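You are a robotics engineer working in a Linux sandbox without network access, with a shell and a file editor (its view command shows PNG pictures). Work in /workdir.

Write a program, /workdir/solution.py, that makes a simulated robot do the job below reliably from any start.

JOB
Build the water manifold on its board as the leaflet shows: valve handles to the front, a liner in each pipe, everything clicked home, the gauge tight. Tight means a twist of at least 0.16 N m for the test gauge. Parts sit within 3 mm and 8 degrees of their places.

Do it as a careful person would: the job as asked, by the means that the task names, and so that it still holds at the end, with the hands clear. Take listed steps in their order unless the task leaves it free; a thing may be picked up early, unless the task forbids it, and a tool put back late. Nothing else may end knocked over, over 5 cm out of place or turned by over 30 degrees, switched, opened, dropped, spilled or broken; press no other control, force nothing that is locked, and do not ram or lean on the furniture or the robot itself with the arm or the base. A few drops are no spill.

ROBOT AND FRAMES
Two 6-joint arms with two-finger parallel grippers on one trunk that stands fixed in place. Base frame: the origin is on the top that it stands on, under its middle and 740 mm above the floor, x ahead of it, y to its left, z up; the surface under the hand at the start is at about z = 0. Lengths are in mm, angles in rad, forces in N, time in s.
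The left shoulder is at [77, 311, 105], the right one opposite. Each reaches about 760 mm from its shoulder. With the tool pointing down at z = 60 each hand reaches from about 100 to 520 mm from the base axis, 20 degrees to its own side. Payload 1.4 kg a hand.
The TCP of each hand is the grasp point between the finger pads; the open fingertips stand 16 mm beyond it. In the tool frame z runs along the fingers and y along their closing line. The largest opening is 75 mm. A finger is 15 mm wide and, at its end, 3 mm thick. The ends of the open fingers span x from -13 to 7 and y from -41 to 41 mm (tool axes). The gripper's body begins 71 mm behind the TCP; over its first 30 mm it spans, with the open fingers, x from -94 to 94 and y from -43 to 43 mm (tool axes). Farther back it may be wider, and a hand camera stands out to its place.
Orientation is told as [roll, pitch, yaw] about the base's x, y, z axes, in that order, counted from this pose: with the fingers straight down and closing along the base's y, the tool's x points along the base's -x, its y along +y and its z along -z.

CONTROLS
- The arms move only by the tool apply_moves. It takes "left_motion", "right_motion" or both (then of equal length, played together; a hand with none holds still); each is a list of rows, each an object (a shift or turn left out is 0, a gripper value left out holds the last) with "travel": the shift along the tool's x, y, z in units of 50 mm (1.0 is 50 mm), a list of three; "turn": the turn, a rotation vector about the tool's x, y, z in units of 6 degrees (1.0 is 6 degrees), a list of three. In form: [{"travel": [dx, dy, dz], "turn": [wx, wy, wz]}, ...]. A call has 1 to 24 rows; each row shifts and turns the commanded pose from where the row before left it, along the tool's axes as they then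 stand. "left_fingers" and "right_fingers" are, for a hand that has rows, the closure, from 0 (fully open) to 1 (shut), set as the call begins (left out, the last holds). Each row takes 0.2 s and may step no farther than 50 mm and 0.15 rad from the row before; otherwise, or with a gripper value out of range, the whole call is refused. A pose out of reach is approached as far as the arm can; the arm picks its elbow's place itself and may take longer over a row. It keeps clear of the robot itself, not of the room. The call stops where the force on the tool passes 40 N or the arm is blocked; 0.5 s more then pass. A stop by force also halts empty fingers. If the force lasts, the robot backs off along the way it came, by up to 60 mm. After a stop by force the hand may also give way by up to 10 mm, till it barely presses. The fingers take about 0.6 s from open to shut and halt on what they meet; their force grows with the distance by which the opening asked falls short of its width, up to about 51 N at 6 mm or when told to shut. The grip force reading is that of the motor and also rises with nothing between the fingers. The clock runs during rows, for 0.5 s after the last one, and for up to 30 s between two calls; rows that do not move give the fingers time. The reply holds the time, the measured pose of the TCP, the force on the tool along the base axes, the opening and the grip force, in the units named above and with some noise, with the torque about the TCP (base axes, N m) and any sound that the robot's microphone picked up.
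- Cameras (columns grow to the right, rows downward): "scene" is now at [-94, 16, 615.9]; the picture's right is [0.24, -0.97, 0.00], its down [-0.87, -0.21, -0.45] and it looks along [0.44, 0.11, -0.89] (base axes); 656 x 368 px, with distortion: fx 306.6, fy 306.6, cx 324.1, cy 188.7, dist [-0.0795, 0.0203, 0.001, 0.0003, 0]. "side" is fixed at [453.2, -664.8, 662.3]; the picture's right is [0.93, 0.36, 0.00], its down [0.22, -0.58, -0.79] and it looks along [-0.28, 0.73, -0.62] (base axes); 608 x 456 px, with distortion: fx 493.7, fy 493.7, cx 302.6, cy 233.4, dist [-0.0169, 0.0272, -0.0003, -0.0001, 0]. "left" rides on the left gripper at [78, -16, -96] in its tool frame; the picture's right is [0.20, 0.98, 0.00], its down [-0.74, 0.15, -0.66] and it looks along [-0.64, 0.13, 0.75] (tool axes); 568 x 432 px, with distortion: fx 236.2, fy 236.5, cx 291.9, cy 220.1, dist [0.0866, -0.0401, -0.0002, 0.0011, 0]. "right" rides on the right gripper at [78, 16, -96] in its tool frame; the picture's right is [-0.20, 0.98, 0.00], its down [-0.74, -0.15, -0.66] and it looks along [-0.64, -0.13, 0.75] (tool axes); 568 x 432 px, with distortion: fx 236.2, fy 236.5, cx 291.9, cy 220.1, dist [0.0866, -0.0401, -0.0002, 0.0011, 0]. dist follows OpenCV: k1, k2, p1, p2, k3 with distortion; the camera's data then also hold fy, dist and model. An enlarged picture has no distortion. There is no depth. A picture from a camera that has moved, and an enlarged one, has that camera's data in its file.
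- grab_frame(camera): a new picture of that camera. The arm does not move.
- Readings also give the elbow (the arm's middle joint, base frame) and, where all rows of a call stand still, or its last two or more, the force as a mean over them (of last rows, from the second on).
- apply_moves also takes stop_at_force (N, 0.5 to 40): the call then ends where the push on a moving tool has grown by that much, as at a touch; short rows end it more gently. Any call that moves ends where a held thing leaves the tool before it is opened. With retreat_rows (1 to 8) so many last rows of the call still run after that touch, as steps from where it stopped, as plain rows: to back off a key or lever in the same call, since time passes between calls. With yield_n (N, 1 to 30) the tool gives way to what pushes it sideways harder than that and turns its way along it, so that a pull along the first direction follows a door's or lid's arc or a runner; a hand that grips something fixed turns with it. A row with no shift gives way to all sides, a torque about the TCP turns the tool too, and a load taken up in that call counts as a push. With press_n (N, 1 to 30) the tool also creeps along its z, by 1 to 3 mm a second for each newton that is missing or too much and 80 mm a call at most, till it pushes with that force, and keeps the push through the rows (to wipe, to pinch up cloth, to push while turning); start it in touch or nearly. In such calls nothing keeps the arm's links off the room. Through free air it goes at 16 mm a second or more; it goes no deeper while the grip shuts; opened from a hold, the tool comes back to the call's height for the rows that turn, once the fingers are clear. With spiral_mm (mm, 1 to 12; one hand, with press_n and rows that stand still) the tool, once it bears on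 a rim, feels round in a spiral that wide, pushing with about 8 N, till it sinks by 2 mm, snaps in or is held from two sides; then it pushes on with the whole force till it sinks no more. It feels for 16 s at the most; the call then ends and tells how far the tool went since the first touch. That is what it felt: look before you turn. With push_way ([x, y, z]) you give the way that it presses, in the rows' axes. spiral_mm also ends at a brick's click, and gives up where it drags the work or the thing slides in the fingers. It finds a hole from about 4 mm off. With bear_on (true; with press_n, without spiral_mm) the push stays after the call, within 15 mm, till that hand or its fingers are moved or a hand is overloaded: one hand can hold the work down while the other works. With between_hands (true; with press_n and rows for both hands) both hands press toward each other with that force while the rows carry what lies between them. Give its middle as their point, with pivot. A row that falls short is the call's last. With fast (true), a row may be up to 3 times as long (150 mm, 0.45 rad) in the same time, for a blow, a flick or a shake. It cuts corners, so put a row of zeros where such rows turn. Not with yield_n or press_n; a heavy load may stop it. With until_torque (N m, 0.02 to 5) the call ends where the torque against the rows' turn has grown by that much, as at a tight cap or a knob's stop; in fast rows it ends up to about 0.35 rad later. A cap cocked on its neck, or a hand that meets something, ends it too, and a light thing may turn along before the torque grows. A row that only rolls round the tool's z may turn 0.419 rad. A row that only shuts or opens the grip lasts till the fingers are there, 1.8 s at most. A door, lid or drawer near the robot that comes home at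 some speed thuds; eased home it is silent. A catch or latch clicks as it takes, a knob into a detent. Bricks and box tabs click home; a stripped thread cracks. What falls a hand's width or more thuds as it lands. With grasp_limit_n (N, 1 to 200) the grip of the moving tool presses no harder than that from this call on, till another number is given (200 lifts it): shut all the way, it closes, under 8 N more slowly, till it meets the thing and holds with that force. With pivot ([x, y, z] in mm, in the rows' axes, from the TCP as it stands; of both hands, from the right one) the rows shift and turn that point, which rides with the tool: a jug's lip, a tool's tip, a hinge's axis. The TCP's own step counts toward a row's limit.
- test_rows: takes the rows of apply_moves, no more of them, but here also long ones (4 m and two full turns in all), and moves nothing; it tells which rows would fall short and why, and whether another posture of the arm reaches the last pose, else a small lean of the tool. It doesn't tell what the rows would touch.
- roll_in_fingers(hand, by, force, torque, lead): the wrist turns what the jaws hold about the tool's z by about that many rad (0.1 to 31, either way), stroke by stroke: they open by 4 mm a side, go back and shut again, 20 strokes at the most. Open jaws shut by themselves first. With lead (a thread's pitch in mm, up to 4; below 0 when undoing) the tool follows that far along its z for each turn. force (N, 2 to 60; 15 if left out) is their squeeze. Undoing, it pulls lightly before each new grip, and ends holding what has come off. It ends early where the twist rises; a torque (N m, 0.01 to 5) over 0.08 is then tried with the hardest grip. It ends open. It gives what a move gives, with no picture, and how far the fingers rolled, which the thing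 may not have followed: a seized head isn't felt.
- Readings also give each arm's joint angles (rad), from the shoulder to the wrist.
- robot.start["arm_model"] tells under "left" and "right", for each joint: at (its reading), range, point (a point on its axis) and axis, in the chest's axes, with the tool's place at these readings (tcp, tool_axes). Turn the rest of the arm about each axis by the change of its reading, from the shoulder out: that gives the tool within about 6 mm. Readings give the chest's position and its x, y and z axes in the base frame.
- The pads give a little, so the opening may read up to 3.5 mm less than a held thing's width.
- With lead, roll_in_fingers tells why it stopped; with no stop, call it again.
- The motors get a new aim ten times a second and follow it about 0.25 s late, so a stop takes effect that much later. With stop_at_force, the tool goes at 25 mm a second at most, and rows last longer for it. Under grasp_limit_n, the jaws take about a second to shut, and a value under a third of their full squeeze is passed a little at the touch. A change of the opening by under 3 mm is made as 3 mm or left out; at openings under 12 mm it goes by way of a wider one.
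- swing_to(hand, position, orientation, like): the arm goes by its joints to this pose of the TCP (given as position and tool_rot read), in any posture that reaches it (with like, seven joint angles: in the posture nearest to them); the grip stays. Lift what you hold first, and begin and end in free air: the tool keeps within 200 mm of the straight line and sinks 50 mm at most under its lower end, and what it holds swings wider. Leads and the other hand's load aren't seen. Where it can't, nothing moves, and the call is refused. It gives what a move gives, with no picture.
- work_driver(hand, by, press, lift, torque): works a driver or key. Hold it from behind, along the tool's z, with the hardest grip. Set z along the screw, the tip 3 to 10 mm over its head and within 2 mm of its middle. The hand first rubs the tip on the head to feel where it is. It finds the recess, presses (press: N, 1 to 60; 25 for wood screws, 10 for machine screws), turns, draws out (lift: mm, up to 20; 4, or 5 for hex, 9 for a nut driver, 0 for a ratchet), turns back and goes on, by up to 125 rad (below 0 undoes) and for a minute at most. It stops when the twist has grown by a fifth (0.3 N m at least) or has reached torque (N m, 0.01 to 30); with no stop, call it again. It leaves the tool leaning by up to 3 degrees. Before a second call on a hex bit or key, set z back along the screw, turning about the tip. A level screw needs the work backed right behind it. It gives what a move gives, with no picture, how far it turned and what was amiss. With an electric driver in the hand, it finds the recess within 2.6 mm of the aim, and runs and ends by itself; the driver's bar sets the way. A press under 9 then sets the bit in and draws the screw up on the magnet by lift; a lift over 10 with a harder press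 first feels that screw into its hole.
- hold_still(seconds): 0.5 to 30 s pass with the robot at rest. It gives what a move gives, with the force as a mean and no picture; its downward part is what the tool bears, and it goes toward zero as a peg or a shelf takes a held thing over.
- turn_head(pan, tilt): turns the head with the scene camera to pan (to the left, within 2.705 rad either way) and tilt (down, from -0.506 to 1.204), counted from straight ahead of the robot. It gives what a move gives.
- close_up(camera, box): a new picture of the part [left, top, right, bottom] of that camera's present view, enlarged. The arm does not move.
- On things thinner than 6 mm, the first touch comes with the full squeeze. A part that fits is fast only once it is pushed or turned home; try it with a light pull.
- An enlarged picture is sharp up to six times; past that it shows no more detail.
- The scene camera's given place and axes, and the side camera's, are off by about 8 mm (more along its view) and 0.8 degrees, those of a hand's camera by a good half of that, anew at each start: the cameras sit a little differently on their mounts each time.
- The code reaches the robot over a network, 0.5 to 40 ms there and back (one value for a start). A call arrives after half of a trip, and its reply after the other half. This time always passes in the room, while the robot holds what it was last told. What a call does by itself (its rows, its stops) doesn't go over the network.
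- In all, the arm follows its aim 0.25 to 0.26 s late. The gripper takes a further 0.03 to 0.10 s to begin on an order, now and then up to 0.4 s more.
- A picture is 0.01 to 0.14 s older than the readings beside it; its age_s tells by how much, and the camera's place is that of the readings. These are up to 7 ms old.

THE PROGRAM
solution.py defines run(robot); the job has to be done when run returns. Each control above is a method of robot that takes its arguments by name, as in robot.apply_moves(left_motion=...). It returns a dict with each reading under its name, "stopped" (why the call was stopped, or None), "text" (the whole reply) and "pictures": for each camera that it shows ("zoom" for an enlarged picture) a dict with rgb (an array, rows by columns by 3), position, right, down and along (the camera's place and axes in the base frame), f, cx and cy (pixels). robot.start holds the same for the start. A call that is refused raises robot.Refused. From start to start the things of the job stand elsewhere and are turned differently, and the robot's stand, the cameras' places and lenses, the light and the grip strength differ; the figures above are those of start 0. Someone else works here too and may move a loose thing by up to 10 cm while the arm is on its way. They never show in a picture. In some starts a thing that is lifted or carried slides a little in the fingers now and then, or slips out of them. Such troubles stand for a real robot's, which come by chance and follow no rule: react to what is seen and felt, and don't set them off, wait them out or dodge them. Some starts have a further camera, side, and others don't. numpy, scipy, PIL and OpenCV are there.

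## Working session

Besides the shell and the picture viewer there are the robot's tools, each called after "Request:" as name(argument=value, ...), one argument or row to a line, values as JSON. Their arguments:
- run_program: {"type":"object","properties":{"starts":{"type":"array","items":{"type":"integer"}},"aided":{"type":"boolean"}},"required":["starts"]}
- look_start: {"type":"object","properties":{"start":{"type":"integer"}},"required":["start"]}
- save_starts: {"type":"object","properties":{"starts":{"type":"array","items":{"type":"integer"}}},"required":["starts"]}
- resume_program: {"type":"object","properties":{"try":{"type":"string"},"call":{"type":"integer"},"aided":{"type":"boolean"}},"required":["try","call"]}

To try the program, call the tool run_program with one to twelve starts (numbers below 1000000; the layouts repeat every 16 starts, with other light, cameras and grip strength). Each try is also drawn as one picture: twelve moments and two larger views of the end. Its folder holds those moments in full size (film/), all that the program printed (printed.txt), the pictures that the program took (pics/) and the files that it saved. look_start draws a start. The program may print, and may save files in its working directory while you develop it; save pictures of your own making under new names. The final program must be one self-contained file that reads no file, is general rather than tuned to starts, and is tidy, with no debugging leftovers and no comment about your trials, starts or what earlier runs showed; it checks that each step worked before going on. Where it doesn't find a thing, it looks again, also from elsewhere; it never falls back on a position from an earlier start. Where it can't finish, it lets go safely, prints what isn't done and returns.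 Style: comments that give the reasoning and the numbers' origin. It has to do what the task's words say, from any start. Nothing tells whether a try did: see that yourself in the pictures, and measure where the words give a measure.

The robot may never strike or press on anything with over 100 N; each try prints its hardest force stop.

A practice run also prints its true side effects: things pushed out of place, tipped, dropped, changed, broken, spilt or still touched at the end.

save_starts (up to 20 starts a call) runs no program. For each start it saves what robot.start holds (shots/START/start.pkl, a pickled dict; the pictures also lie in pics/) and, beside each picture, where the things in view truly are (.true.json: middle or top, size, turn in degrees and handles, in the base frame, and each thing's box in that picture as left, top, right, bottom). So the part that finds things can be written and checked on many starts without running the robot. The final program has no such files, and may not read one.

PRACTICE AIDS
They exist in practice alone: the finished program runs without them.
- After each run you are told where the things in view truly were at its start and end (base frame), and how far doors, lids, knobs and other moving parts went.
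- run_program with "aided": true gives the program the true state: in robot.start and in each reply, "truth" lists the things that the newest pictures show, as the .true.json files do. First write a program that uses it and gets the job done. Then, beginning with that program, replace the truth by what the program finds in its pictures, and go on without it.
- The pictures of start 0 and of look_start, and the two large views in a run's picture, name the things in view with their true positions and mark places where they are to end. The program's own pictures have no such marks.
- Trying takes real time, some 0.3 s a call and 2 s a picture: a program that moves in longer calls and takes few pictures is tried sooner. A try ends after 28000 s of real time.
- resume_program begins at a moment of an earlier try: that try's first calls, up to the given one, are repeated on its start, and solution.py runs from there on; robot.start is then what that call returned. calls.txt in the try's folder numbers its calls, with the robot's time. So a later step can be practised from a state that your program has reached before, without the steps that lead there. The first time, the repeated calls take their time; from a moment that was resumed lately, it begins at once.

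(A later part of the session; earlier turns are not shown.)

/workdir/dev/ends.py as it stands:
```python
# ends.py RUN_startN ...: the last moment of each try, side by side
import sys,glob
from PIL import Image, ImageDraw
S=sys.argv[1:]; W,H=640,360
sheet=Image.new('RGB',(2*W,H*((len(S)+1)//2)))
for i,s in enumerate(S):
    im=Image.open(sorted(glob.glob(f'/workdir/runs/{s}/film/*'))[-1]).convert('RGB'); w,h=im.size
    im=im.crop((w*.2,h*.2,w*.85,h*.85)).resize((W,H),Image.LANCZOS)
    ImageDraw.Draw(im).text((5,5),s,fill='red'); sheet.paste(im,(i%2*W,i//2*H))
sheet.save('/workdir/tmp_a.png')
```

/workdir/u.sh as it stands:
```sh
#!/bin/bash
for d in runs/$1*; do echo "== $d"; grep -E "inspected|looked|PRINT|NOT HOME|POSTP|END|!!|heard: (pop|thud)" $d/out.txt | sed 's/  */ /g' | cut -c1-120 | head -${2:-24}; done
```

Request:
run_program(
  starts=[159,169,175,174,161,166,170,171],
)

```text
start 159: the program ran to its end; ended at 1092 s after 798 calls; force stops 0; side effects: none; picture: runs/052_start159/film.png
truly, at the start (base frame, mm): brass manifold bar middle [368.0, -61.0, 26.0], turned -82.0 degrees; pipe liner middle [285.0, -327.0, 18.0], turned -90.0 degrees; pipe liner middle [285.0, -369.0, 18.0], turned -90.0 degrees; pipe liner middle [285.0, -411.0, 18.0], turned -90.0 degrees; pipe liner middle [285.0, -453.0, 18.0], turned -90.0 degrees; saddle clamp middle [441.0, 279.0, 9.0], turned -90.0 degrees; saddle clamp middle [376.0, 217.0, 9.0], turned -106.0 degrees; test gauge middle [390.0, 365.0, 31.0], turned -90.0 degrees; red ball valve middle [271.0, 307.0, 33.0], turned -69.0 degrees; blue ball valve middle [131.0, 240.0, 33.0], turned -65.0 degrees; white ball valve middle [323.0, 160.0, 33.0], turned -82.0 degrees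; orange ball valve middle [143.0, 296.0, 33.0], turned -67.0 degrees; red pipe length middle [360.0, -369.0, 48.0], turned -90.0 degrees; blue pipe length middle [360.0, -453.0, 48.0], turned -90.0 degrees; white pipe length middle [360.0, -327.0, 48.0], turned -90.0 degrees; orange pipe length middle [360.0, -411.0, 48.0], turned -90.0 degrees
truly, at the end (base frame, mm): brass manifold bar middle [255.0, -55.0, 56.0], turned -90.0 degrees; pipe liner middle [255.0, -3.0, 182.0], turned -12.0 degrees; pipe liner middle [255.0, -60.0, 182.0], turned -30.0 degrees; pipe liner middle [255.0, -115.0, 182.0], turned -9.0 degrees; saddle clamp middle [255.0, -218.0, 65.0], turned 90.0 degrees; saddle clamp middle [255.0, 108.0, 65.0], turned -90.0 degrees; test gauge middle [255.0, 57.0, 81.0], turned -165.0 degrees; red ball valve middle [249.0, -3.0, 94.0], turned -91.0 degrees; blue ball valve middle [249.0, -59.0, 94.0], turned -90.0 degrees; white ball valve middle [249.0, -115.0, 94.0], turned -90.0 degrees; orange ball valve middle [249.0, -171.0, 94.0], turned -88.0 degrees; red pipe length middle [255.0, -3.0, 148.0], turned 59.0 degrees; blue pipe length middle [255.0, -59.0, 148.0], turned 30.0 degrees; white pipe length middle [255.0, -115.0, 148.0], turned -59.0 degrees; orange pipe length middle [255.0, -171.0, 148.0], turned -43.0 degrees; red test cap middle [255.0, -3.0, 185.0], turned 11.0 degrees

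start 169: the program ran to its end; ended at 1101 s after 812 calls; force stops 0; side effects: none; picture: runs/052_start169/film.png
truly, at the start (base frame, mm): brass manifold bar middle [350.0, -65.0, 26.0], turned -97.0 degrees; pipe liner middle [285.0, -327.0, 18.0], turned -90.0 degrees; pipe liner middle [285.0, -369.0, 18.0], turned -90.0 degrees; pipe liner middle [285.0, -411.0, 18.0], turned -90.0 degrees; pipe liner middle [285.0, -453.0, 18.0], turned -90.0 degrees; saddle clamp middle [278.0, 261.0, 9.0], turned -107.0 degrees; saddle clamp middle [371.0, 218.0, 9.0], turned -89.0 degrees; test gauge middle [390.0, 365.0, 31.0], turned -90.0 degrees; red ball valve middle [281.0, 346.0, 33.0], turned -106.0 degrees; blue ball valve middle [210.0, 360.0, 33.0], turned -50.0 degrees; white ball valve middle [327.0, 159.0, 33.0], turned -87.0 degrees; orange ball valve middle [166.0, 263.0, 33.0], turned -62.0 degrees; red pipe length middle [360.0, -369.0, 48.0], turned -90.0 degrees; blue pipe length middle [360.0, -453.0, 48.0], turned -90.0 degrees; white pipe length middle [360.0, -327.0, 48.0], turned -90.0 degrees; orange pipe length middle [360.0, -411.0, 48.0], turned -90.0 degrees
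truly, at the end (base frame, mm): brass manifold bar middle [255.0, -55.0, 56.0], turned -90.0 degrees; pipe liner middle [255.0, -3.0, 182.0], turned -30.0 degrees; pipe liner middle [255.0, -60.0, 182.0], turned -26.0 degrees; pipe liner middle [254.0, -114.0, 182.0], turned -13.0 degrees; pipe liner middle [255.0, -171.0, 182.0], turned -30.0 degrees; saddle clamp middle [255.0, 108.0, 65.0], turned -90.0 degrees; saddle clamp middle [255.0, -218.0, 65.0], turned 90.0 degrees; test gauge middle [255.0, 57.0, 81.0], turned -165.0 degrees; red ball valve middle [249.0, -3.0, 94.0], turned -90.0 degrees; blue ball valve middle [249.0, -59.0, 94.0], turned -89.0 degrees; white ball valve middle [249.0, -115.0, 94.0], turned -90.0 degrees; orange ball valve middle [249.0, -171.0, 94.0], turned -90.0 degrees; red pipe length middle [255.0, -3.0, 148.0], turned 60.0 degrees; blue pipe length middle [255.0, -59.0, 148.0], turned 31.0 degrees; white pipe length middle [255.0, -114.0, 148.0], turned -59.0 degrees; orange pipe length middle [255.0, -171.0, 148.0], turned -45.0 degrees

start 175: the program ran to its end; ended at 1156 s after 831 calls; force stops 0; side effects: none; picture: runs/052_start175/film.png
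truly, at the start (base frame, mm): brass manifold bar middle [368.0, -61.0, 26.0], turned -82.0 degrees; pipe liner middle [285.0, -327.0, 18.0], turned -90.0 degrees; pipe liner middle [285.0, -369.0, 18.0], turned -90.0 degrees; pipe liner middle [285.0, -411.0, 18.0], turned -90.0 degrees; pipe liner middle [285.0, -453.0, 18.0], turned -90.0 degrees; saddle clamp middle [441.0, 279.0, 9.0], turned -90.0 degrees; saddle clamp middle [376.0, 217.0, 9.0], turned -106.0 degrees; test gauge middle [390.0, 365.0, 31.0], turned -90.0 degrees; red ball valve middle [271.0, 307.0, 33.0], turned -69.0 degrees; blue ball valve middle [131.0, 240.0, 33.0], turned -65.0 degrees; white ball valve middle [323.0, 160.0, 33.0], turned -82.0 degrees; orange ball valve middle [143.0, 296.0, 33.0], turned -67.0 degrees; red pipe length middle [360.0, -369.0, 48.0], turned -90.0 degrees; blue pipe length middle [360.0, -453.0, 48.0], turned -90.0 degrees; white pipe length middle [360.0, -327.0, 48.0], turned -90.0 degrees; orange pipe length middle [360.0, -411.0, 48.0], turned -90.0 degrees
truly, at the end (base frame, mm): brass manifold bar middle [255.0, -55.0, 56.0], turned -90.0 degrees; pipe liner middle [255.0, -3.0, 182.0], turned -30.0 degrees; pipe liner middle [255.0, -59.0, 182.0], turned -30.0 degrees; pipe liner middle [255.0, -115.0, 182.0], turned -14.0 degrees; pipe liner middle [255.0, -171.0, 182.0], turned -14.0 degrees; saddle clamp middle [255.0, -218.0, 65.0], turned 90.0 degrees; saddle clamp middle [255.0, 108.0, 65.0], turned -90.0 degrees; test gauge middle [255.0, 57.0, 81.0], turned -150.0 degrees; red ball valve middle [249.0, -3.0, 94.0], turned -91.0 degrees; blue ball valve middle [249.0, -59.0, 94.0], turned -90.0 degrees; white ball valve middle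 [249.0, -115.0, 94.0], turned -90.0 degrees; orange ball valve middle [249.0, -171.0, 94.0], turned -90.0 degrees; red pipe length middle [255.0, -3.0, 148.0], turned 59.0 degrees; blue pipe length middle [255.0, -59.0, 148.0], turned 30.0 degrees; white pipe length middle [255.0, -115.0, 148.0], turned -45.0 degrees; orange pipe length middle [255.0, -171.0, 148.0], turned -45.0 degrees

start 174: the program ran to its end; ended at 1328 s after 1016 calls; force stops 0; side effects: none; picture: runs/052_start174/film.png
truly, at the start (base frame, mm): brass manifold bar middle [377.0, -140.0, 26.0], turned -91.0 degrees; pipe liner middle [285.0, -427.0, 18.0], turned -90.0 degrees; pipe liner middle [285.0, -469.0, 18.0], turned -90.0 degrees; pipe liner middle [284.0, -511.0, 18.0], turned -89.0 degrees; pipe liner middle [285.0, -553.0, 18.0], turned -90.0 degrees; saddle clamp middle [271.0, 228.0, 9.0], turned -109.0 degrees; saddle clamp middle [286.0, 165.0, 9.0], turned -81.0 degrees; test gauge middle [390.0, 265.0, 31.0], turned -90.0 degrees; red ball valve middle [168.0, 90.0, 33.0], turned -72.0 degrees; blue ball valve middle [235.0, 295.0, 33.0], turned -68.0 degrees; white ball valve middle [168.0, 16.0, 33.0], turned -100.0 degrees; orange ball valve middle [294.0, 66.0, 33.0], turned -97.0 degrees; red pipe length middle [360.0, -469.0, 48.0], turned -90.0 degrees; blue pipe length middle [360.0, -553.0, 48.0], turned -90.0 degrees; white pipe length middle [360.0, -427.0, 48.0], turned -90.0 degrees; orange pipe length middle [360.0, -511.0, 48.0], turned -90.0 degrees
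truly, at the end (base frame, mm): brass manifold bar middle [255.0, -155.0, 56.0], turned -90.0 degrees; pipe liner middle [255.0, -103.0, 182.0], turned -45.0 degrees; pipe liner middle [255.0, -159.0, 182.0], turned -33.0 degrees; pipe liner middle [255.0, -214.0, 182.0], turned -16.0 degrees; pipe liner middle [255.0, -272.0, 182.0], turned -75.0 degrees; saddle clamp middle [255.0, 8.0, 65.0], turned -90.0 degrees; saddle clamp middle [255.0, -318.0, 65.0], turned 90.0 degrees; test gauge middle [255.0, -43.0, 81.0], turned -45.0 degrees; red ball valve middle [249.0, -103.0, 94.0], turned -90.0 degrees; blue ball valve middle [249.0, -159.0, 94.0], turned -89.0 degrees; white ball valve middle [249.0, -214.0, 94.0], turned -91.0 degrees; orange ball valve middle [249.0, -271.0, 94.0], turned -90.0 degrees; red pipe length middle [255.0, -103.0, 148.0], turned 45.0 degrees; blue pipe length middle [255.0, -159.0, 148.0], turned 1.0 degrees; white pipe length middle [255.0, -215.0, 148.0], turned -45.0 degrees; orange pipe length middle [255.0, -271.0, 148.0], turned -44.0 degrees

start 161: the program ran to its end; ended at 1026 s after 758 calls; force stops 0; side effects: none; picture: runs/052_start161/film.png
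truly, at the start (base frame, mm): brass manifold bar middle [374.0, 98.0, 26.0], turned -106.0 degrees; pipe liner middle [285.0, -127.0, 18.0], turned -90.0 degrees; pipe liner middle [286.0, -169.0, 18.0], turned -85.0 degrees; pipe liner middle [285.0, -211.0, 18.0], turned -90.0 degrees; pipe liner middle [285.0, -254.0, 18.0], turned -80.0 degrees; saddle clamp middle [400.0, 493.0, 9.0], turned -60.0 degrees; saddle clamp middle [385.0, 385.0, 9.0], turned -62.0 degrees; test gauge middle [390.0, 565.0, 31.0], turned -90.0 degrees; red ball valve middle [293.0, 539.0, 33.0], turned -118.0 degrees; blue ball valve middle [210.0, 585.0, 33.0], turned -87.0 degrees; white ball valve middle [254.0, 422.0, 33.0], turned -113.0 degrees; orange ball valve middle [183.0, 507.0, 33.0], turned -75.0 degrees; red pipe length middle [360.0, -169.0, 48.0], turned -90.0 degrees; blue pipe length middle [360.0, -253.0, 48.0], turned -90.0 degrees; white pipe length middle [360.0, -127.0, 48.0], turned -90.0 degrees; orange pipe length middle [360.0, -211.0, 48.0], turned -90.0 degrees
truly, at the end (base frame, mm): brass manifold bar middle [255.0, 145.0, 56.0], turned -90.0 degrees; pipe liner middle [255.0, 197.0, 182.0], turned -75.0 degrees; pipe liner middle [255.0, 141.0, 182.0], turned -78.0 degrees; pipe liner middle [254.0, 85.0, 182.0], turned -77.0 degrees; pipe liner middle [255.0, 29.0, 182.0], turned -38.0 degrees; saddle clamp middle [255.0, -18.0, 65.0], turned -90.0 degrees; saddle clamp middle [255.0, 308.0, 65.0], turned -90.0 degrees; test gauge middle [255.0, 257.0, 81.0], turned -165.0 degrees; red ball valve middle [249.0, 197.0, 94.0], turned -90.0 degrees; blue ball valve middle [249.0, 141.0, 94.0], turned -89.0 degrees; white ball valve middle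 [249.0, 85.0, 94.0], turned -89.0 degrees; orange ball valve middle [249.0, 29.0, 94.0], turned -89.0 degrees; red pipe length middle [255.0, 197.0, 148.0], turned -45.0 degrees; blue pipe length middle [255.0, 141.0, 148.0], turned -44.0 degrees; white pipe length middle [255.0, 85.0, 148.0], turned -59.0 degrees; orange pipe length middle [255.0, 29.0, 148.0], turned -45.0 degrees

start 166: the program ran to its end; ended at 1106 s after 787 calls; force stops 0; side effects: none; picture: runs/052_start166/film.png
truly, at the start (base frame, mm): brass manifold bar middle [362.0, 85.0, 26.0], turned -101.0 degrees; pipe liner middle [285.0, -127.0, 18.0], turned -90.0 degrees; pipe liner middle [285.0, -169.0, 18.0], turned -90.0 degrees; pipe liner middle [285.0, -211.0, 18.0], turned -90.0 degrees; pipe liner middle [285.0, -253.0, 18.0], turned -90.0 degrees; saddle clamp middle [384.0, 486.0, 9.0], turned -100.0 degrees; saddle clamp middle [252.0, 378.0, 9.0], turned -114.0 degrees; test gauge middle [390.0, 565.0, 31.0], turned -90.0 degrees; red ball valve middle [181.0, 402.0, 33.0], turned -92.0 degrees; blue ball valve middle [257.0, 526.0, 33.0], turned -121.0 degrees; white ball valve middle [387.0, 354.0, 33.0], turned -69.0 degrees; orange ball valve middle [174.0, 501.0, 33.0], turned -93.0 degrees; red pipe length middle [360.0, -169.0, 48.0], turned -90.0 degrees; blue pipe length middle [360.0, -253.0, 48.0], turned -90.0 degrees; white pipe length middle [360.0, -127.0, 48.0], turned -90.0 degrees; orange pipe length middle [360.0, -211.0, 48.0], turned -90.0 degrees
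truly, at the end (base frame, mm): brass manifold bar middle [255.0, 145.0, 56.0], turned -90.0 degrees; pipe liner middle [255.0, 197.0, 182.0], turned -62.0 degrees; pipe liner middle [255.0, 141.0, 182.0], turned -72.0 degrees; pipe liner middle [255.0, 86.0, 182.0], turned -75.0 degrees; pipe liner middle [255.0, 29.0, 182.0], turned -42.0 degrees; saddle clamp middle [255.0, 308.0, 65.0], turned -90.0 degrees; saddle clamp middle [255.0, -18.0, 65.0], turned -90.0 degrees; test gauge middle [255.0, 257.0, 81.0], turned 179.0 degrees; red ball valve middle [249.0, 197.0, 94.0], turned -89.0 degrees; blue ball valve middle [249.0, 141.0, 94.0], turned -89.0 degrees; white ball valve middle [249.0, 85.0, 94.0], turned -90.0 degrees; orange ball valve middle [249.0, 29.0, 94.0], turned -89.0 degrees; red pipe length middle [255.0, 197.0, 148.0], turned -45.0 degrees; blue pipe length middle [255.0, 141.0, 148.0], turned -44.0 degrees; white pipe length middle [255.0, 85.0, 148.0], turned -60.0 degrees; orange pipe length middle [255.0, 29.0, 148.0], turned -44.0 degrees

start 170: the program ran to its end; ended at 1007 s after 766 calls; force stops 0; side effects: none; picture: runs/052_start170/film.png
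truly, at the start (base frame, mm): brass manifold bar middle [374.0, 152.0, 26.0], turned -103.0 degrees; pipe liner middle [285.0, -127.0, 18.0], turned -90.0 degrees; pipe liner middle [285.0, -169.0, 18.0], turned -90.0 degrees; pipe liner middle [285.0, -211.0, 18.0], turned -90.0 degrees; pipe liner middle [285.0, -253.0, 18.0], turned -90.0 degrees; saddle clamp middle [408.0, 464.0, 9.0], turned -111.0 degrees; saddle clamp middle [451.0, 386.0, 9.0], turned -68.0 degrees; test gauge middle [390.0, 565.0, 31.0], turned -90.0 degrees; red ball valve middle [172.0, 382.0, 33.0], turned -125.0 degrees; blue ball valve middle [138.0, 561.0, 33.0], turned -73.0 degrees; white ball valve middle [266.0, 406.0, 33.0], turned -70.0 degrees; orange ball valve middle [270.0, 507.0, 33.0], turned -124.0 degrees; red pipe length middle [360.0, -169.0, 48.0], turned -90.0 degrees; blue pipe length middle [360.0, -253.0, 48.0], turned -90.0 degrees; white pipe length middle [360.0, -127.0, 48.0], turned -90.0 degrees; orange pipe length middle [360.0, -211.0, 48.0], turned -90.0 degrees
truly, at the end (base frame, mm): brass manifold bar middle [255.0, 145.0, 56.0], turned -90.0 degrees; pipe liner middle [255.0, 198.0, 182.0], turned -59.0 degrees; pipe liner middle [255.0, 141.0, 182.0], turned -78.0 degrees; pipe liner middle [255.0, 85.0, 182.0], turned -77.0 degrees; pipe liner middle [255.0, 29.0, 182.0], turned -44.0 degrees; saddle clamp middle [255.0, 308.0, 65.0], turned -90.0 degrees; saddle clamp middle [255.0, -18.0, 65.0], turned -90.0 degrees; test gauge middle [255.0, 257.0, 81.0], turned 179.0 degrees; red ball valve middle [249.0, 197.0, 94.0], turned -90.0 degrees; blue ball valve middle [249.0, 141.0, 94.0], turned -90.0 degrees; white ball valve middle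 [249.0, 85.0, 94.0], turned -89.0 degrees; orange ball valve middle [249.0, 29.0, 94.0], turned -89.0 degrees; red pipe length middle [255.0, 197.0, 148.0], turned -29.0 degrees; blue pipe length middle [255.0, 141.0, 148.0], turned -30.0 degrees; white pipe length middle [255.0, 85.0, 148.0], turned -60.0 degrees; orange pipe length middle [255.0, 29.0, 148.0], turned -45.0 degrees

start 171: the program ran to its end; ended at 1070 s after 776 calls; force stops 0; side effects: none; picture: runs/052_start171/film.png
truly, at the start (base frame, mm): brass manifold bar middle [360.0, 89.0, 26.0], turned -93.0 degrees; pipe liner middle [285.0, -127.0, 18.0], turned -90.0 degrees; pipe liner middle [285.0, -169.0, 18.0], turned -90.0 degrees; pipe liner middle [285.0, -211.0, 18.0], turned -90.0 degrees; pipe liner middle [285.0, -253.0, 18.0], turned -90.0 degrees; saddle clamp middle [402.0, 483.0, 9.0], turned -73.0 degrees; saddle clamp middle [449.0, 382.0, 9.0], turned -60.0 degrees; test gauge middle [390.0, 565.0, 31.0], turned -90.0 degrees; red ball valve middle [211.0, 382.0, 33.0], turned -113.0 degrees; blue ball valve middle [193.0, 556.0, 33.0], turned -104.0 degrees; white ball valve middle [366.0, 347.0, 33.0], turned -80.0 degrees; orange ball valve middle [256.0, 451.0, 33.0], turned -78.0 degrees; red pipe length middle [360.0, -169.0, 48.0], turned -90.0 degrees; blue pipe length middle [360.0, -253.0, 48.0], turned -90.0 degrees; white pipe length middle [360.0, -127.0, 48.0], turned -90.0 degrees; orange pipe length middle [360.0, -211.0, 48.0], turned -90.0 degrees
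truly, at the end (base frame, mm): brass manifold bar middle [255.0, 145.0, 56.0], turned -90.0 degrees; pipe liner middle [255.0, 197.0, 182.0], turned -58.0 degrees; pipe liner middle [255.0, 141.0, 182.0], turned -74.0 degrees; pipe liner middle [255.0, 85.0, 182.0], turned -46.0 degrees; pipe liner middle [255.0, 29.0, 182.0], turned -45.0 degrees; saddle clamp middle [255.0, 308.0, 65.0], turned -90.0 degrees; saddle clamp middle [255.0, -18.0, 65.0], turned -90.0 degrees; test gauge middle [255.0, 257.0, 81.0], turned -165.0 degrees; red ball valve middle [249.0, 197.0, 94.0], turned -91.0 degrees; blue ball valve middle [249.0, 141.0, 94.0], turned -89.0 degrees; white ball valve middle [249.0, 85.0, 94.0], turned -89.0 degrees; orange ball valve middle [249.0, 29.0, 94.0], turned -89.0 degrees; red pipe length middle [255.0, 197.0, 148.0], turned -45.0 degrees; blue pipe length middle [255.0, 141.0, 148.0], turned -44.0 degrees; white pipe length middle [255.0, 85.0, 148.0], turned -60.0 degrees; orange pipe length middle [255.0, 29.0, 148.0], turned -45.0 degrees
```

```bash
cd /workdir; export OMP_NUM_THREADS=1; ./u.sh 052 2>&1 | head -70; python3 dev/ends.py 052_start{159,169,175,174,161,166,170,171}
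```

```text
== runs/052_start159
798 1092 PRINT The manifold is built.
798 1092 END cpu 131
== runs/052_start161
626 865 NOT HOME red cap off [-0.1 0. 2.1 0.7 2.3 0. ] 
651 893 PRINT Trying again: the left arm was stopped.
758 1026 PRINT The manifold is built.
758 1026 END cpu 116
== runs/052_start166
273 420 NOT HOME white valve off [ 0.2 -0.1 0. -0.2 4.2 181.2] 
349 506 NOT HOME red pipe off [-0.3 0.1 2.1 -2.9 8.1 0. ] 
605 838 PRINT Trying again: the left arm was stopped.
612 846 PRINT Trying again: the left arm was stopped.
787 1106 PRINT The manifold is built.
787 1106 END cpu 128
== runs/052_start169
812 1102 PRINT The manifold is built.
812 1102 END cpu 132
== runs/052_start170
632 843 NOT HOME red cap off [ 0.1 -0.4 1.9 1.4 -3.3 -0. ] 
766 1007 PRINT The manifold is built.
766 1007 END cpu 113
== runs/052_start171
367 518 NOT HOME red pipe off [ 0.3 -0.1 1.4 -6.4 0.6 -0. ] 
632 865 NOT HOME red cap off [-0.1 -0.1 1.9 0.9 -2. -0. ] 
655 892 PRINT Trying again: the left arm was stopped.
776 1070 PRINT The manifold is built.
776 1070 END cpu 123
== runs/052_start174
469 689 PRINT Trying again: the blue valve slipped out of the fingers.
475 694 inspected blue valve ('table', array([308., 223., 12.]), 'tilt 90') cpu 69
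482 725 inspected blue valve ('table', array([311., 223., 12.]), 'tilt 89') cpu 74
510 777 inspected blue valve ('table', array([277., 134., 33.]), 'tilt 0') cpu 83
513 783 inspected blue valve ('table', array([277., 134., 31.]), 'tilt 0') cpu 89
769 1060 PRINT Trying again: the red liner has shifted in the fingers.
914 1209 PRINT Trying again: the right arm was stopped.
1016 1328 PRINT The manifold is built.
1016 1328 END cpu 145
== runs/052_start175
 66 140 PRINT Trying again: the fingers did not close on the first clamp.
 71 146 inspected first clamp False cpu 49
 80 166 looked again first clamp ('table', array([334., 286., 9.]), 'tilt 0', 'cpu 54', '')
 84 180 inspected first clamp ('table', array([335., 286., 9.]), 'tilt 1') cpu 59
831 1156 PRINT The manifold is built.
831 1156 END cpu 158
```

View /workdir/tmp_a.png

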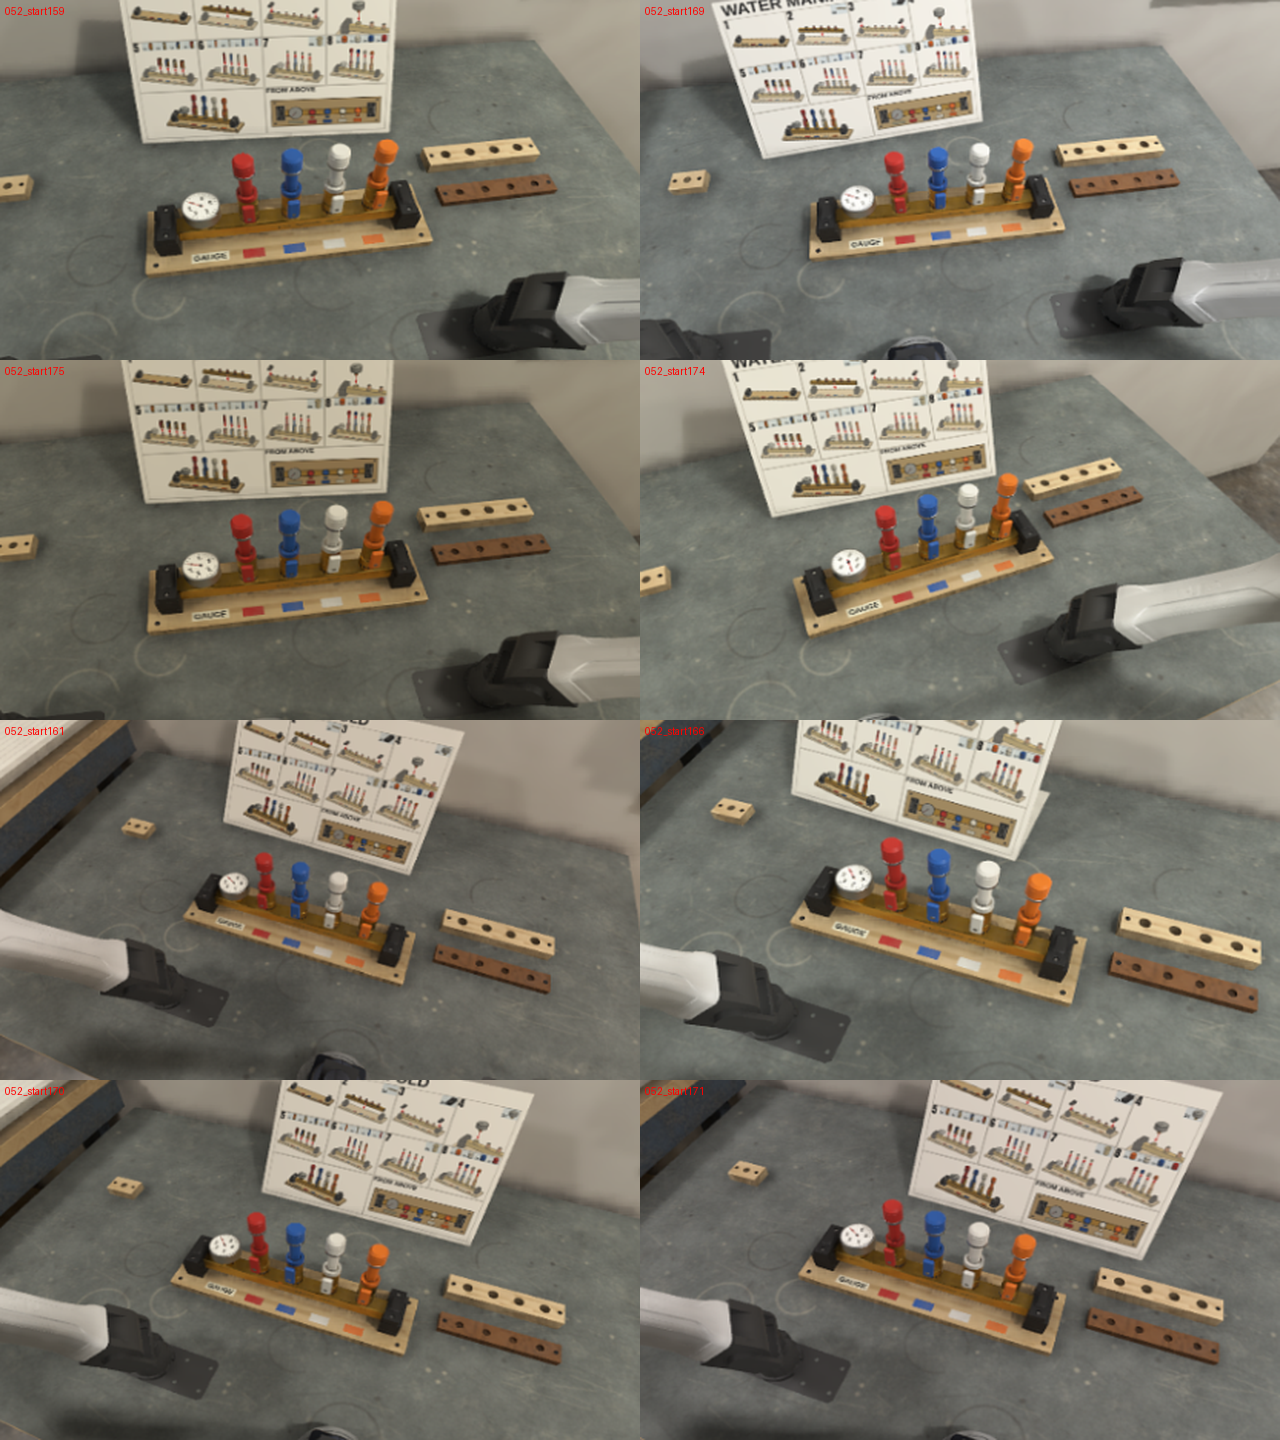

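```bash
cd /workdir; export OMP_NUM_THREADS=1; grep "orange liner" runs/052_start159/out.txt | grep -v " fit " | cut -c1-170 | tail -5; echo; for s in 161 166 171 174; do grep ">>" runs/052_start$s/out.txt | grep -v "heard: snap$" | cut -c1-250; done; echo; awk '$1>=250&&$1<=290' runs/052_start166/out.txt | grep -v " fit \|checkpoint\|push" | cut -c1-170
```

```text
625  887 plan orange liner right 1.64 pitch 20 orange pipe 
635  897 picked orange liner width 14.3 hold [ 0.2 -2.   0.3 -5.1  2.  -0.1]
635  897 == checkpoint orange liner picked
651  912 HOME orange liner off [0.2 0.2 0.1 0.1 2.1 0. ] 
651  912 == checkpoint orange liner done

651  893 >> apply_moves left hand out of reach, approached as far as the arm can: row 3 (row 3: the arm would meet the robot's body; short by 12.0 mm and 0.0 rad)
605  838 >> apply_moves left hand out of reach, approached as far as the arm can: row 3 (row 3: the arm would meet the robot's body; short by 11.0 mm and 0.0 rad)
612  846 >> apply_moves left hand out of reach, approached as far as the arm can: row 3 (row 3: the arm would meet the robot's body; short by 11.0 mm and 0.0 rad)
655  892 >> apply_moves left hand out of reach, approached as far as the arm can: row 1 (row 1: the arm would meet the robot's body; short by 8.0 mm and 0.0 rad)
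469  689 >> apply_moves stopped in row 4 (right hand): the held thing left the tool; the commanded pose is now the measured one
914 1209 >> apply_moves right hand out of reach, approached as far as the arm can: row 1 (row 1: the arm would meet the robot's body; short by 8.0 mm and 0.017 rad)

252  398 picked white valve width 25.2 hold [ 1.1 -0.4  0.5 -0.1 -0.4 -0.1]
254  402 sight off [  2.3   2.6  50.6   2.6 -27.2   8. ] hold [ 1.  -0.4  0.7 -0.1 -0.6 -0.1] 
256  404 sight off [-0.3 -0.  27.2  0.5 -8.8  0.6] hold [ 1.3 -0.5  0.7 -0.2 -0.9  0. ] 
261  408 sight off [ 0.6 -0.2 14.1 -9.6 -9.1 -1. ] hold [ 1.6 -0.6  0.7 -0.4 -1.1  0.1] 
262  410 lowered off [ -0.1  -0.7  13.  -12.   -8.7  -2.2]
267  415 >> apply_moves heard: snap
268  416 pressed 1
273  420 NOT HOME white valve off [  0.2  -0.1   0.   -0.2   4.2 181.2] 
273  420 plan white valve left 0.81 pitch 0 bar 
275  423 plan white valve left 0.82 pitch 0 bar 
280  428 sight off [ 0.7 -0.1 -0.1 -4.7 -3.5  1.5] hold [  0.    0.1  -1.6  -0.2  -0.5 -10.1] 
280  428 picked white valve width 25.2 hold [  0.    0.1  -1.6  -0.2  -0.5 -10.1]
281  429 lowered off [ 0.4 -0.7 -0.5 -6.5 -4.9 -0.5]
286  433 HOME white valve off [ 0.1  0.1 -0.  -3.1  2.5 -1.4] 
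286  433 plan orange valve left 0.63 pitch 0 bar 
288  438 plan orange valve left 0.65 pitch 0 bar 
```

```bash
cd /workdir; cat mk.sh; ./mk.sh; wc solution.py; grep -n "match.samples\|match.hit\|match.misses\|open(\|pickle\|truth\|print(" solution.py; python3 -m pyflakes solution.py 2>&1 | head; awk 'length>135' solution.py | wc -l; cat src/a_geo.py
```

```text
#!/bin/bash
# mk.sh [dev file]: builds solution.py; with a dev file the harness is appended
cd /workdir; if [ -n "$1" ]; then cat src/*.py dev/harness.py dev/$1.py > solution.py; else cat src/*.py > solution.py; fi; python3 -m py_compile solution.py
  2559  16635 137234 solution.py
1004:        match.samples, match.hit, match.misses = samples, hit, misses
2489:                print(f'Trying again: {trouble}.')
2547:            print(f'While clearing up: {trouble}.')
2555:        print(f'Stopping: {trouble}.')
2559:    print('Not fitted: ' + ', '.join(left) + '.' if left else 'The manifold is built.')
python3.13: No module named pyflakes
2
"""Builds the water manifold of the leaflet with two soft arms.

The arms' readings are off by more than the parts' fits allow, so every move that matters is
aimed by sight. One Kalman filter holds the poses of all things together with the errors of the
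arms and of the camera mounts; each picture refines it by matching the edges of simple models.
Lengths are in mm, angles in rad, forces in N.
"""
from collections import namedtuple
from copy import copy
from itertools import groupby, islice

import cv2
import numpy as np
from scipy.sparse.csgraph import dijkstra
from scipy.spatial import ConvexHull

UP = np.array([0.0, 0.0, 1.0])
DEG = np.pi / 180


class Trouble(Exception):
    """A step that cannot be finished."""


class Slip(Trouble):
    """A part has left the fingers."""


# ---------------------------------------------------------------------------------------------
# Poses, as 4 x 4 matrices
# ---------------------------------------------------------------------------------------------

def spin(axis, angle):
    """Rotation about the x (0), y (1) or z (2) axis; an array of angles gives a stack."""
    angle = np.asarray(angle, float)
    i, j = (axis + 1) % 3, (axis + 2) % 3
    pose = np.zeros(angle.shape + (4, 4))
    pose[..., axis, axis] = pose[..., 3, 3] = 1
    pose[..., i, i] = pose[..., j, j] = np.cos(angle)
    pose[..., j, i] = np.sin(angle)
    pose[..., i, j] = -np.sin(angle)
    return pose


def shift(x=0.0, y=0.0, z=0.0):
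    """Translation; arrays give a stack."""
    offset = np.stack(np.broadcast_arrays(x, y, z), -1)
    pose = np.zeros(offset.shape[:-1] + (4, 4)) + np.eye(4)
    pose[..., :3, 3] = offset
    return pose


def nudge(six):
    """The pose given by a shift and a rotation vector."""
    pose = shift(*six[:3])
    pose[:3, :3] = cv2.Rodrigues(np.array(six[3:], float))[0]
    return pose


def as_six(pose):
    """The inverse of nudge, exact also for the smallest turns."""
    rot = pose[:3, :3]
    half = np.array([rot[2, 1] - rot[1, 2], rot[0, 2] - rot[2, 0], rot[1, 0] - rot[0, 1]]) / 2
    turn = half if np.trace(rot) > 2.9999 else cv2.Rodrigues(np.ascontiguousarray(rot))[0][:, 0]
    return np.r_[pose[:3, 3], turn]


def inverse(pose):
    back = np.zeros_like(pose)
    back[..., :3, :3] = np.swapaxes(pose[..., :3, :3], -1, -2)
    back[..., :3, 3:] = -back[..., :3, :3] @ pose[..., :3, 3:]
    back[..., 3, 3] = 1
    return back


def carry(pose, points):
    """Points (n, 3) taken along by a pose or by a stack of poses."""
    return points @ np.swapaxes(pose[..., :3, :3], -1, -2) + pose[..., None, :3, 3]


def twist_map(pose):
    """Turns a small move in the pose's own axes into the same move about the base's origin."""
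    rot = pose[:3, :3]
    out = np.zeros((6, 6))
    out[:3, :3] = out[3:, 3:] = rot
    out[:3, 3:] = np.cross(pose[:3, 3], rot.T).T
    return out


def length(vectors):
    return np.linalg.norm(vectors, axis=-1)


def unit(vectors):
    return vectors / np.maximum(length(vectors), 1e-9)[..., None]


def wrap(angle):
    return (angle + np.pi) % (2 * np.pi) - np.pi


def heading(pose):
    return np.arctan2(pose[1, 0], pose[0, 0])


def lean(pose):
    """Angle between a pose's z axis and the vertical."""
    return np.arccos(np.clip(pose[..., 2, 2], -1, 1))


# ---------------------------------------------------------------------------------------------
# Shapes: convex solids that hide and obstruct, edges to match, and spots of known colour
# ---------------------------------------------------------------------------------------------

class Solid:
    def __init__(self, corners):
        hull = ConvexHull(corners)
        self.corners = hull.points[hull.vertices]
        self.faces = hull.points[hull.simplices]
        self.planes = np.unique(hull.equations.round(4), axis=0)
        self.centre = (self.corners.min(0) + self.corners.max(0)) / 2
        self.radius = length(self.corners - self.centre).max()

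    def hides(self, eye, points, grow):
        """Which sight lines from the eye to the points pass through the solid, grown by so much."""
        rays = unit(points - eye)
        along = rays @ (self.centre - eye)
        aside = np.sum((self.centre - eye) ** 2) - along ** 2
        near = np.flatnonzero(aside < (self.radius + 2 * abs(grow)) ** 2)
        hidden = np.zeros(len(points), bool)
        if len(near):
            first = self.planes[:, :3] @ eye + self.planes[:, 3] - grow
            last = points[near] @ self.planes[:, :3].T + self.planes[:, 3] - grow
            cut = first / (first - last + 1e-9)
            enter = np.where(first > 0, np.where(last > 0, 2, cut), 0).max(1)
            leave = np.where(last > 0, cut, 1).min(1, where=first <= 0, initial=1)
            hidden[near] = enter < leave
        return hidden

    def skin(self, spacing):
        """Points all over the surface, about so far apart."""
        points = [self.corners]
        for a, b, c in self.faces:
            n = int(length(np.array([b - a, c - a, c - b])).max() / spacing * 1.5) + 1
            i, j = np.array([(i, j) for i in range(n + 1) for j in range(n + 1 - i)]).T / n
            points.append(a + np.outer(i, b - a) + np.outer(j, c - a))
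        points = np.vstack(points)
        return points[np.unique(np.floor(points / spacing), axis=0, return_index=True)[1]]


class Shape:
    """A thing's model in its own frame, with its edges sampled `step` apart."""

    def __init__(self, step, is_round=False):
        self.step, self.is_round = step, is_round
        self.solids = []
        self.edges = np.zeros((0, 7))   # point, direction, number of the edge
        self.flanks = np.zeros((0, 6))  # point on a round solid's axis, radius, slope, number
        self.spots = np.zeros((0, 4))   # point, number of the colour
        self.count = 0
        self.skins = {}

    def solid(self, corners):
        self.solids.append(Solid(np.array(corners, float)))

    def box(self, xs, ys, zs):
        self.solid([(x, y, z) for x in xs for y in ys for z in zs])

    def edge(self, points, directions):
        rows = np.c_[points, directions, np.full(len(points), self.count)]
        self.edges = np.vstack([self.edges, rows])
        self.count += 1

    def lines(self, *corners):
        corners = np.array(corners, float)
        for a, b in zip(corners, corners[1:]):
            n = max(2, int(length(b - a) / self.step))
            self.edge(a + np.outer((np.arange(n) + 1) / (n + 1), b - a), [unit(b - a)] * n)

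    def ring(self, radius, z, at=(0, 0)):
        round_ = circle(max(10, int(2 * np.pi * radius / self.step)))
        self.edge(radius * round_ + [*at, z], np.cross(UP, round_))

    def frame(self, xs, ys, z):
        self.lines(*[(xs[i], ys[j], z) for i, j in ((0, 0), (1, 0), (1, 1), (0, 1), (0, 0))])

    def paint(self, colour, points):
        rows = np.c_[points, np.full(len(points), list(COLOURS).index(colour))]
        self.spots = np.vstack([self.spots, rows])

    def patch(self, colour, xs, ys, zs, counts):
        """Spots spread over a rectangle: so many along each axis."""
        axes = [lo + (hi - lo) * (np.arange(n) + 0.5) / n for (lo, hi), n in zip((xs, ys, zs), counts)]
        self.paint(colour, np.stack(np.meshgrid(*axes), -1).reshape(-1, 3))

    def block(self, xs, ys, zs, foot=True):
        """A box with its edges, those round its foot unless they are known not to show."""
        self.box(xs, ys, zs)
        for z in zs[0 if foot else 1:]:
            self.frame(xs, ys, z)
        for x in xs:
            for y in ys:
                self.lines((x, y, zs[0]), (x, y, zs[1]))

    def tube(self, radius, zs, colour=None, at=(0, 0), top_radius=None):
        """An upright cylinder or cone, whose outline depends on where it is seen from."""
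        slope = ((top_radius or radius) - radius) / (zs[1] - zs[0])
        self.solid(np.vstack([(radius + slope * (z - zs[0])) * circle(12) + [*at, z] for z in zs]))
        n = max(2, int((zs[1] - zs[0]) / self.step))
        z = np.linspace(*zs, n + 2)[1:-1]
        rows = [(*at, h, radius + slope * (h - zs[0]), slope, self.count) for h in z]
        self.flanks = np.vstack([self.flanks, rows])
        self.count += 2
        if colour:
            for h in np.linspace(*zs, int((zs[1] - zs[0]) / 12) + 3)[1:-1]:
                self.paint(colour, (radius + slope * (h - zs[0])) * circle(8) + [*at, h])

    def hides(self, eye, points, grow):
        hidden = np.zeros(len(points), bool)
        for solid in self.solids:
            hidden |= solid.hides(eye, points, grow)
        return hidden

    def seen_from(self, eye):
        """The edge samples and the spots that the shape itself does not hide from the eye."""
        axis, (radius, slope, number) = self.flanks[:, :3], self.flanks[:, 3:].T
        sight = eye - axis
        cosine = (radius + slope * sight[:, 2]) / np.maximum(length(sight[:, :2]), 1e-6)
        edges = [self.edges]
        for side in (0, 1):
            angle = np.arctan2(sight[:, 1], sight[:, 0]) + (2 * side - 1) * np.arccos(np.clip(cosine, -1, 1))
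            out = np.c_[np.cos(angle), np.sin(angle), 0 * angle]
            rows = np.c_[axis + radius[:, None] * out, unit(slope[:, None] * out + UP), number + side]
            edges.append(rows[abs(cosine) < 1])
        edges = np.vstack(edges)
        # The solids are shrunk a little, so that they do not hide what lies on their own faces.
        hidden = self.hides(eye, np.vstack([edges[:, :3], self.spots[:, :3]]), -0.15)
        return edges[~hidden[:len(edges)]], self.spots[~hidden[len(edges):]]

    def corners(self):
        return np.vstack([solid.corners for solid in self.solids])

    def middle(self, pose=np.eye(4)):
        return carry(pose, (self.corners().min(0) + self.corners().max(0))[None] / 2)[..., 0, :]

    def grounded(self, turns):
        """The poses with these turns in which the shape touches the table, its middle over the origin."""
        poses = turns.copy()
        poses[..., :3, 3] = 0
        poses[..., :2, 3] = -self.middle(poses)[..., :2]
        poses[..., 2, 3] = -carry(poses, self.corners())[..., 2].min(-1)
        return poses

    def skin(self, spacing):
        if spacing not in self.skins:
            self.skins[spacing] = np.vstack([solid.skin(spacing) for solid in self.solids])
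        return self.skins[spacing]


def circle(n):
    angle = (np.arange(n) + 0.5) * 2 * np.pi / n
    return np.c_[np.cos(angle), np.sin(angle), np.zeros(n)]
```

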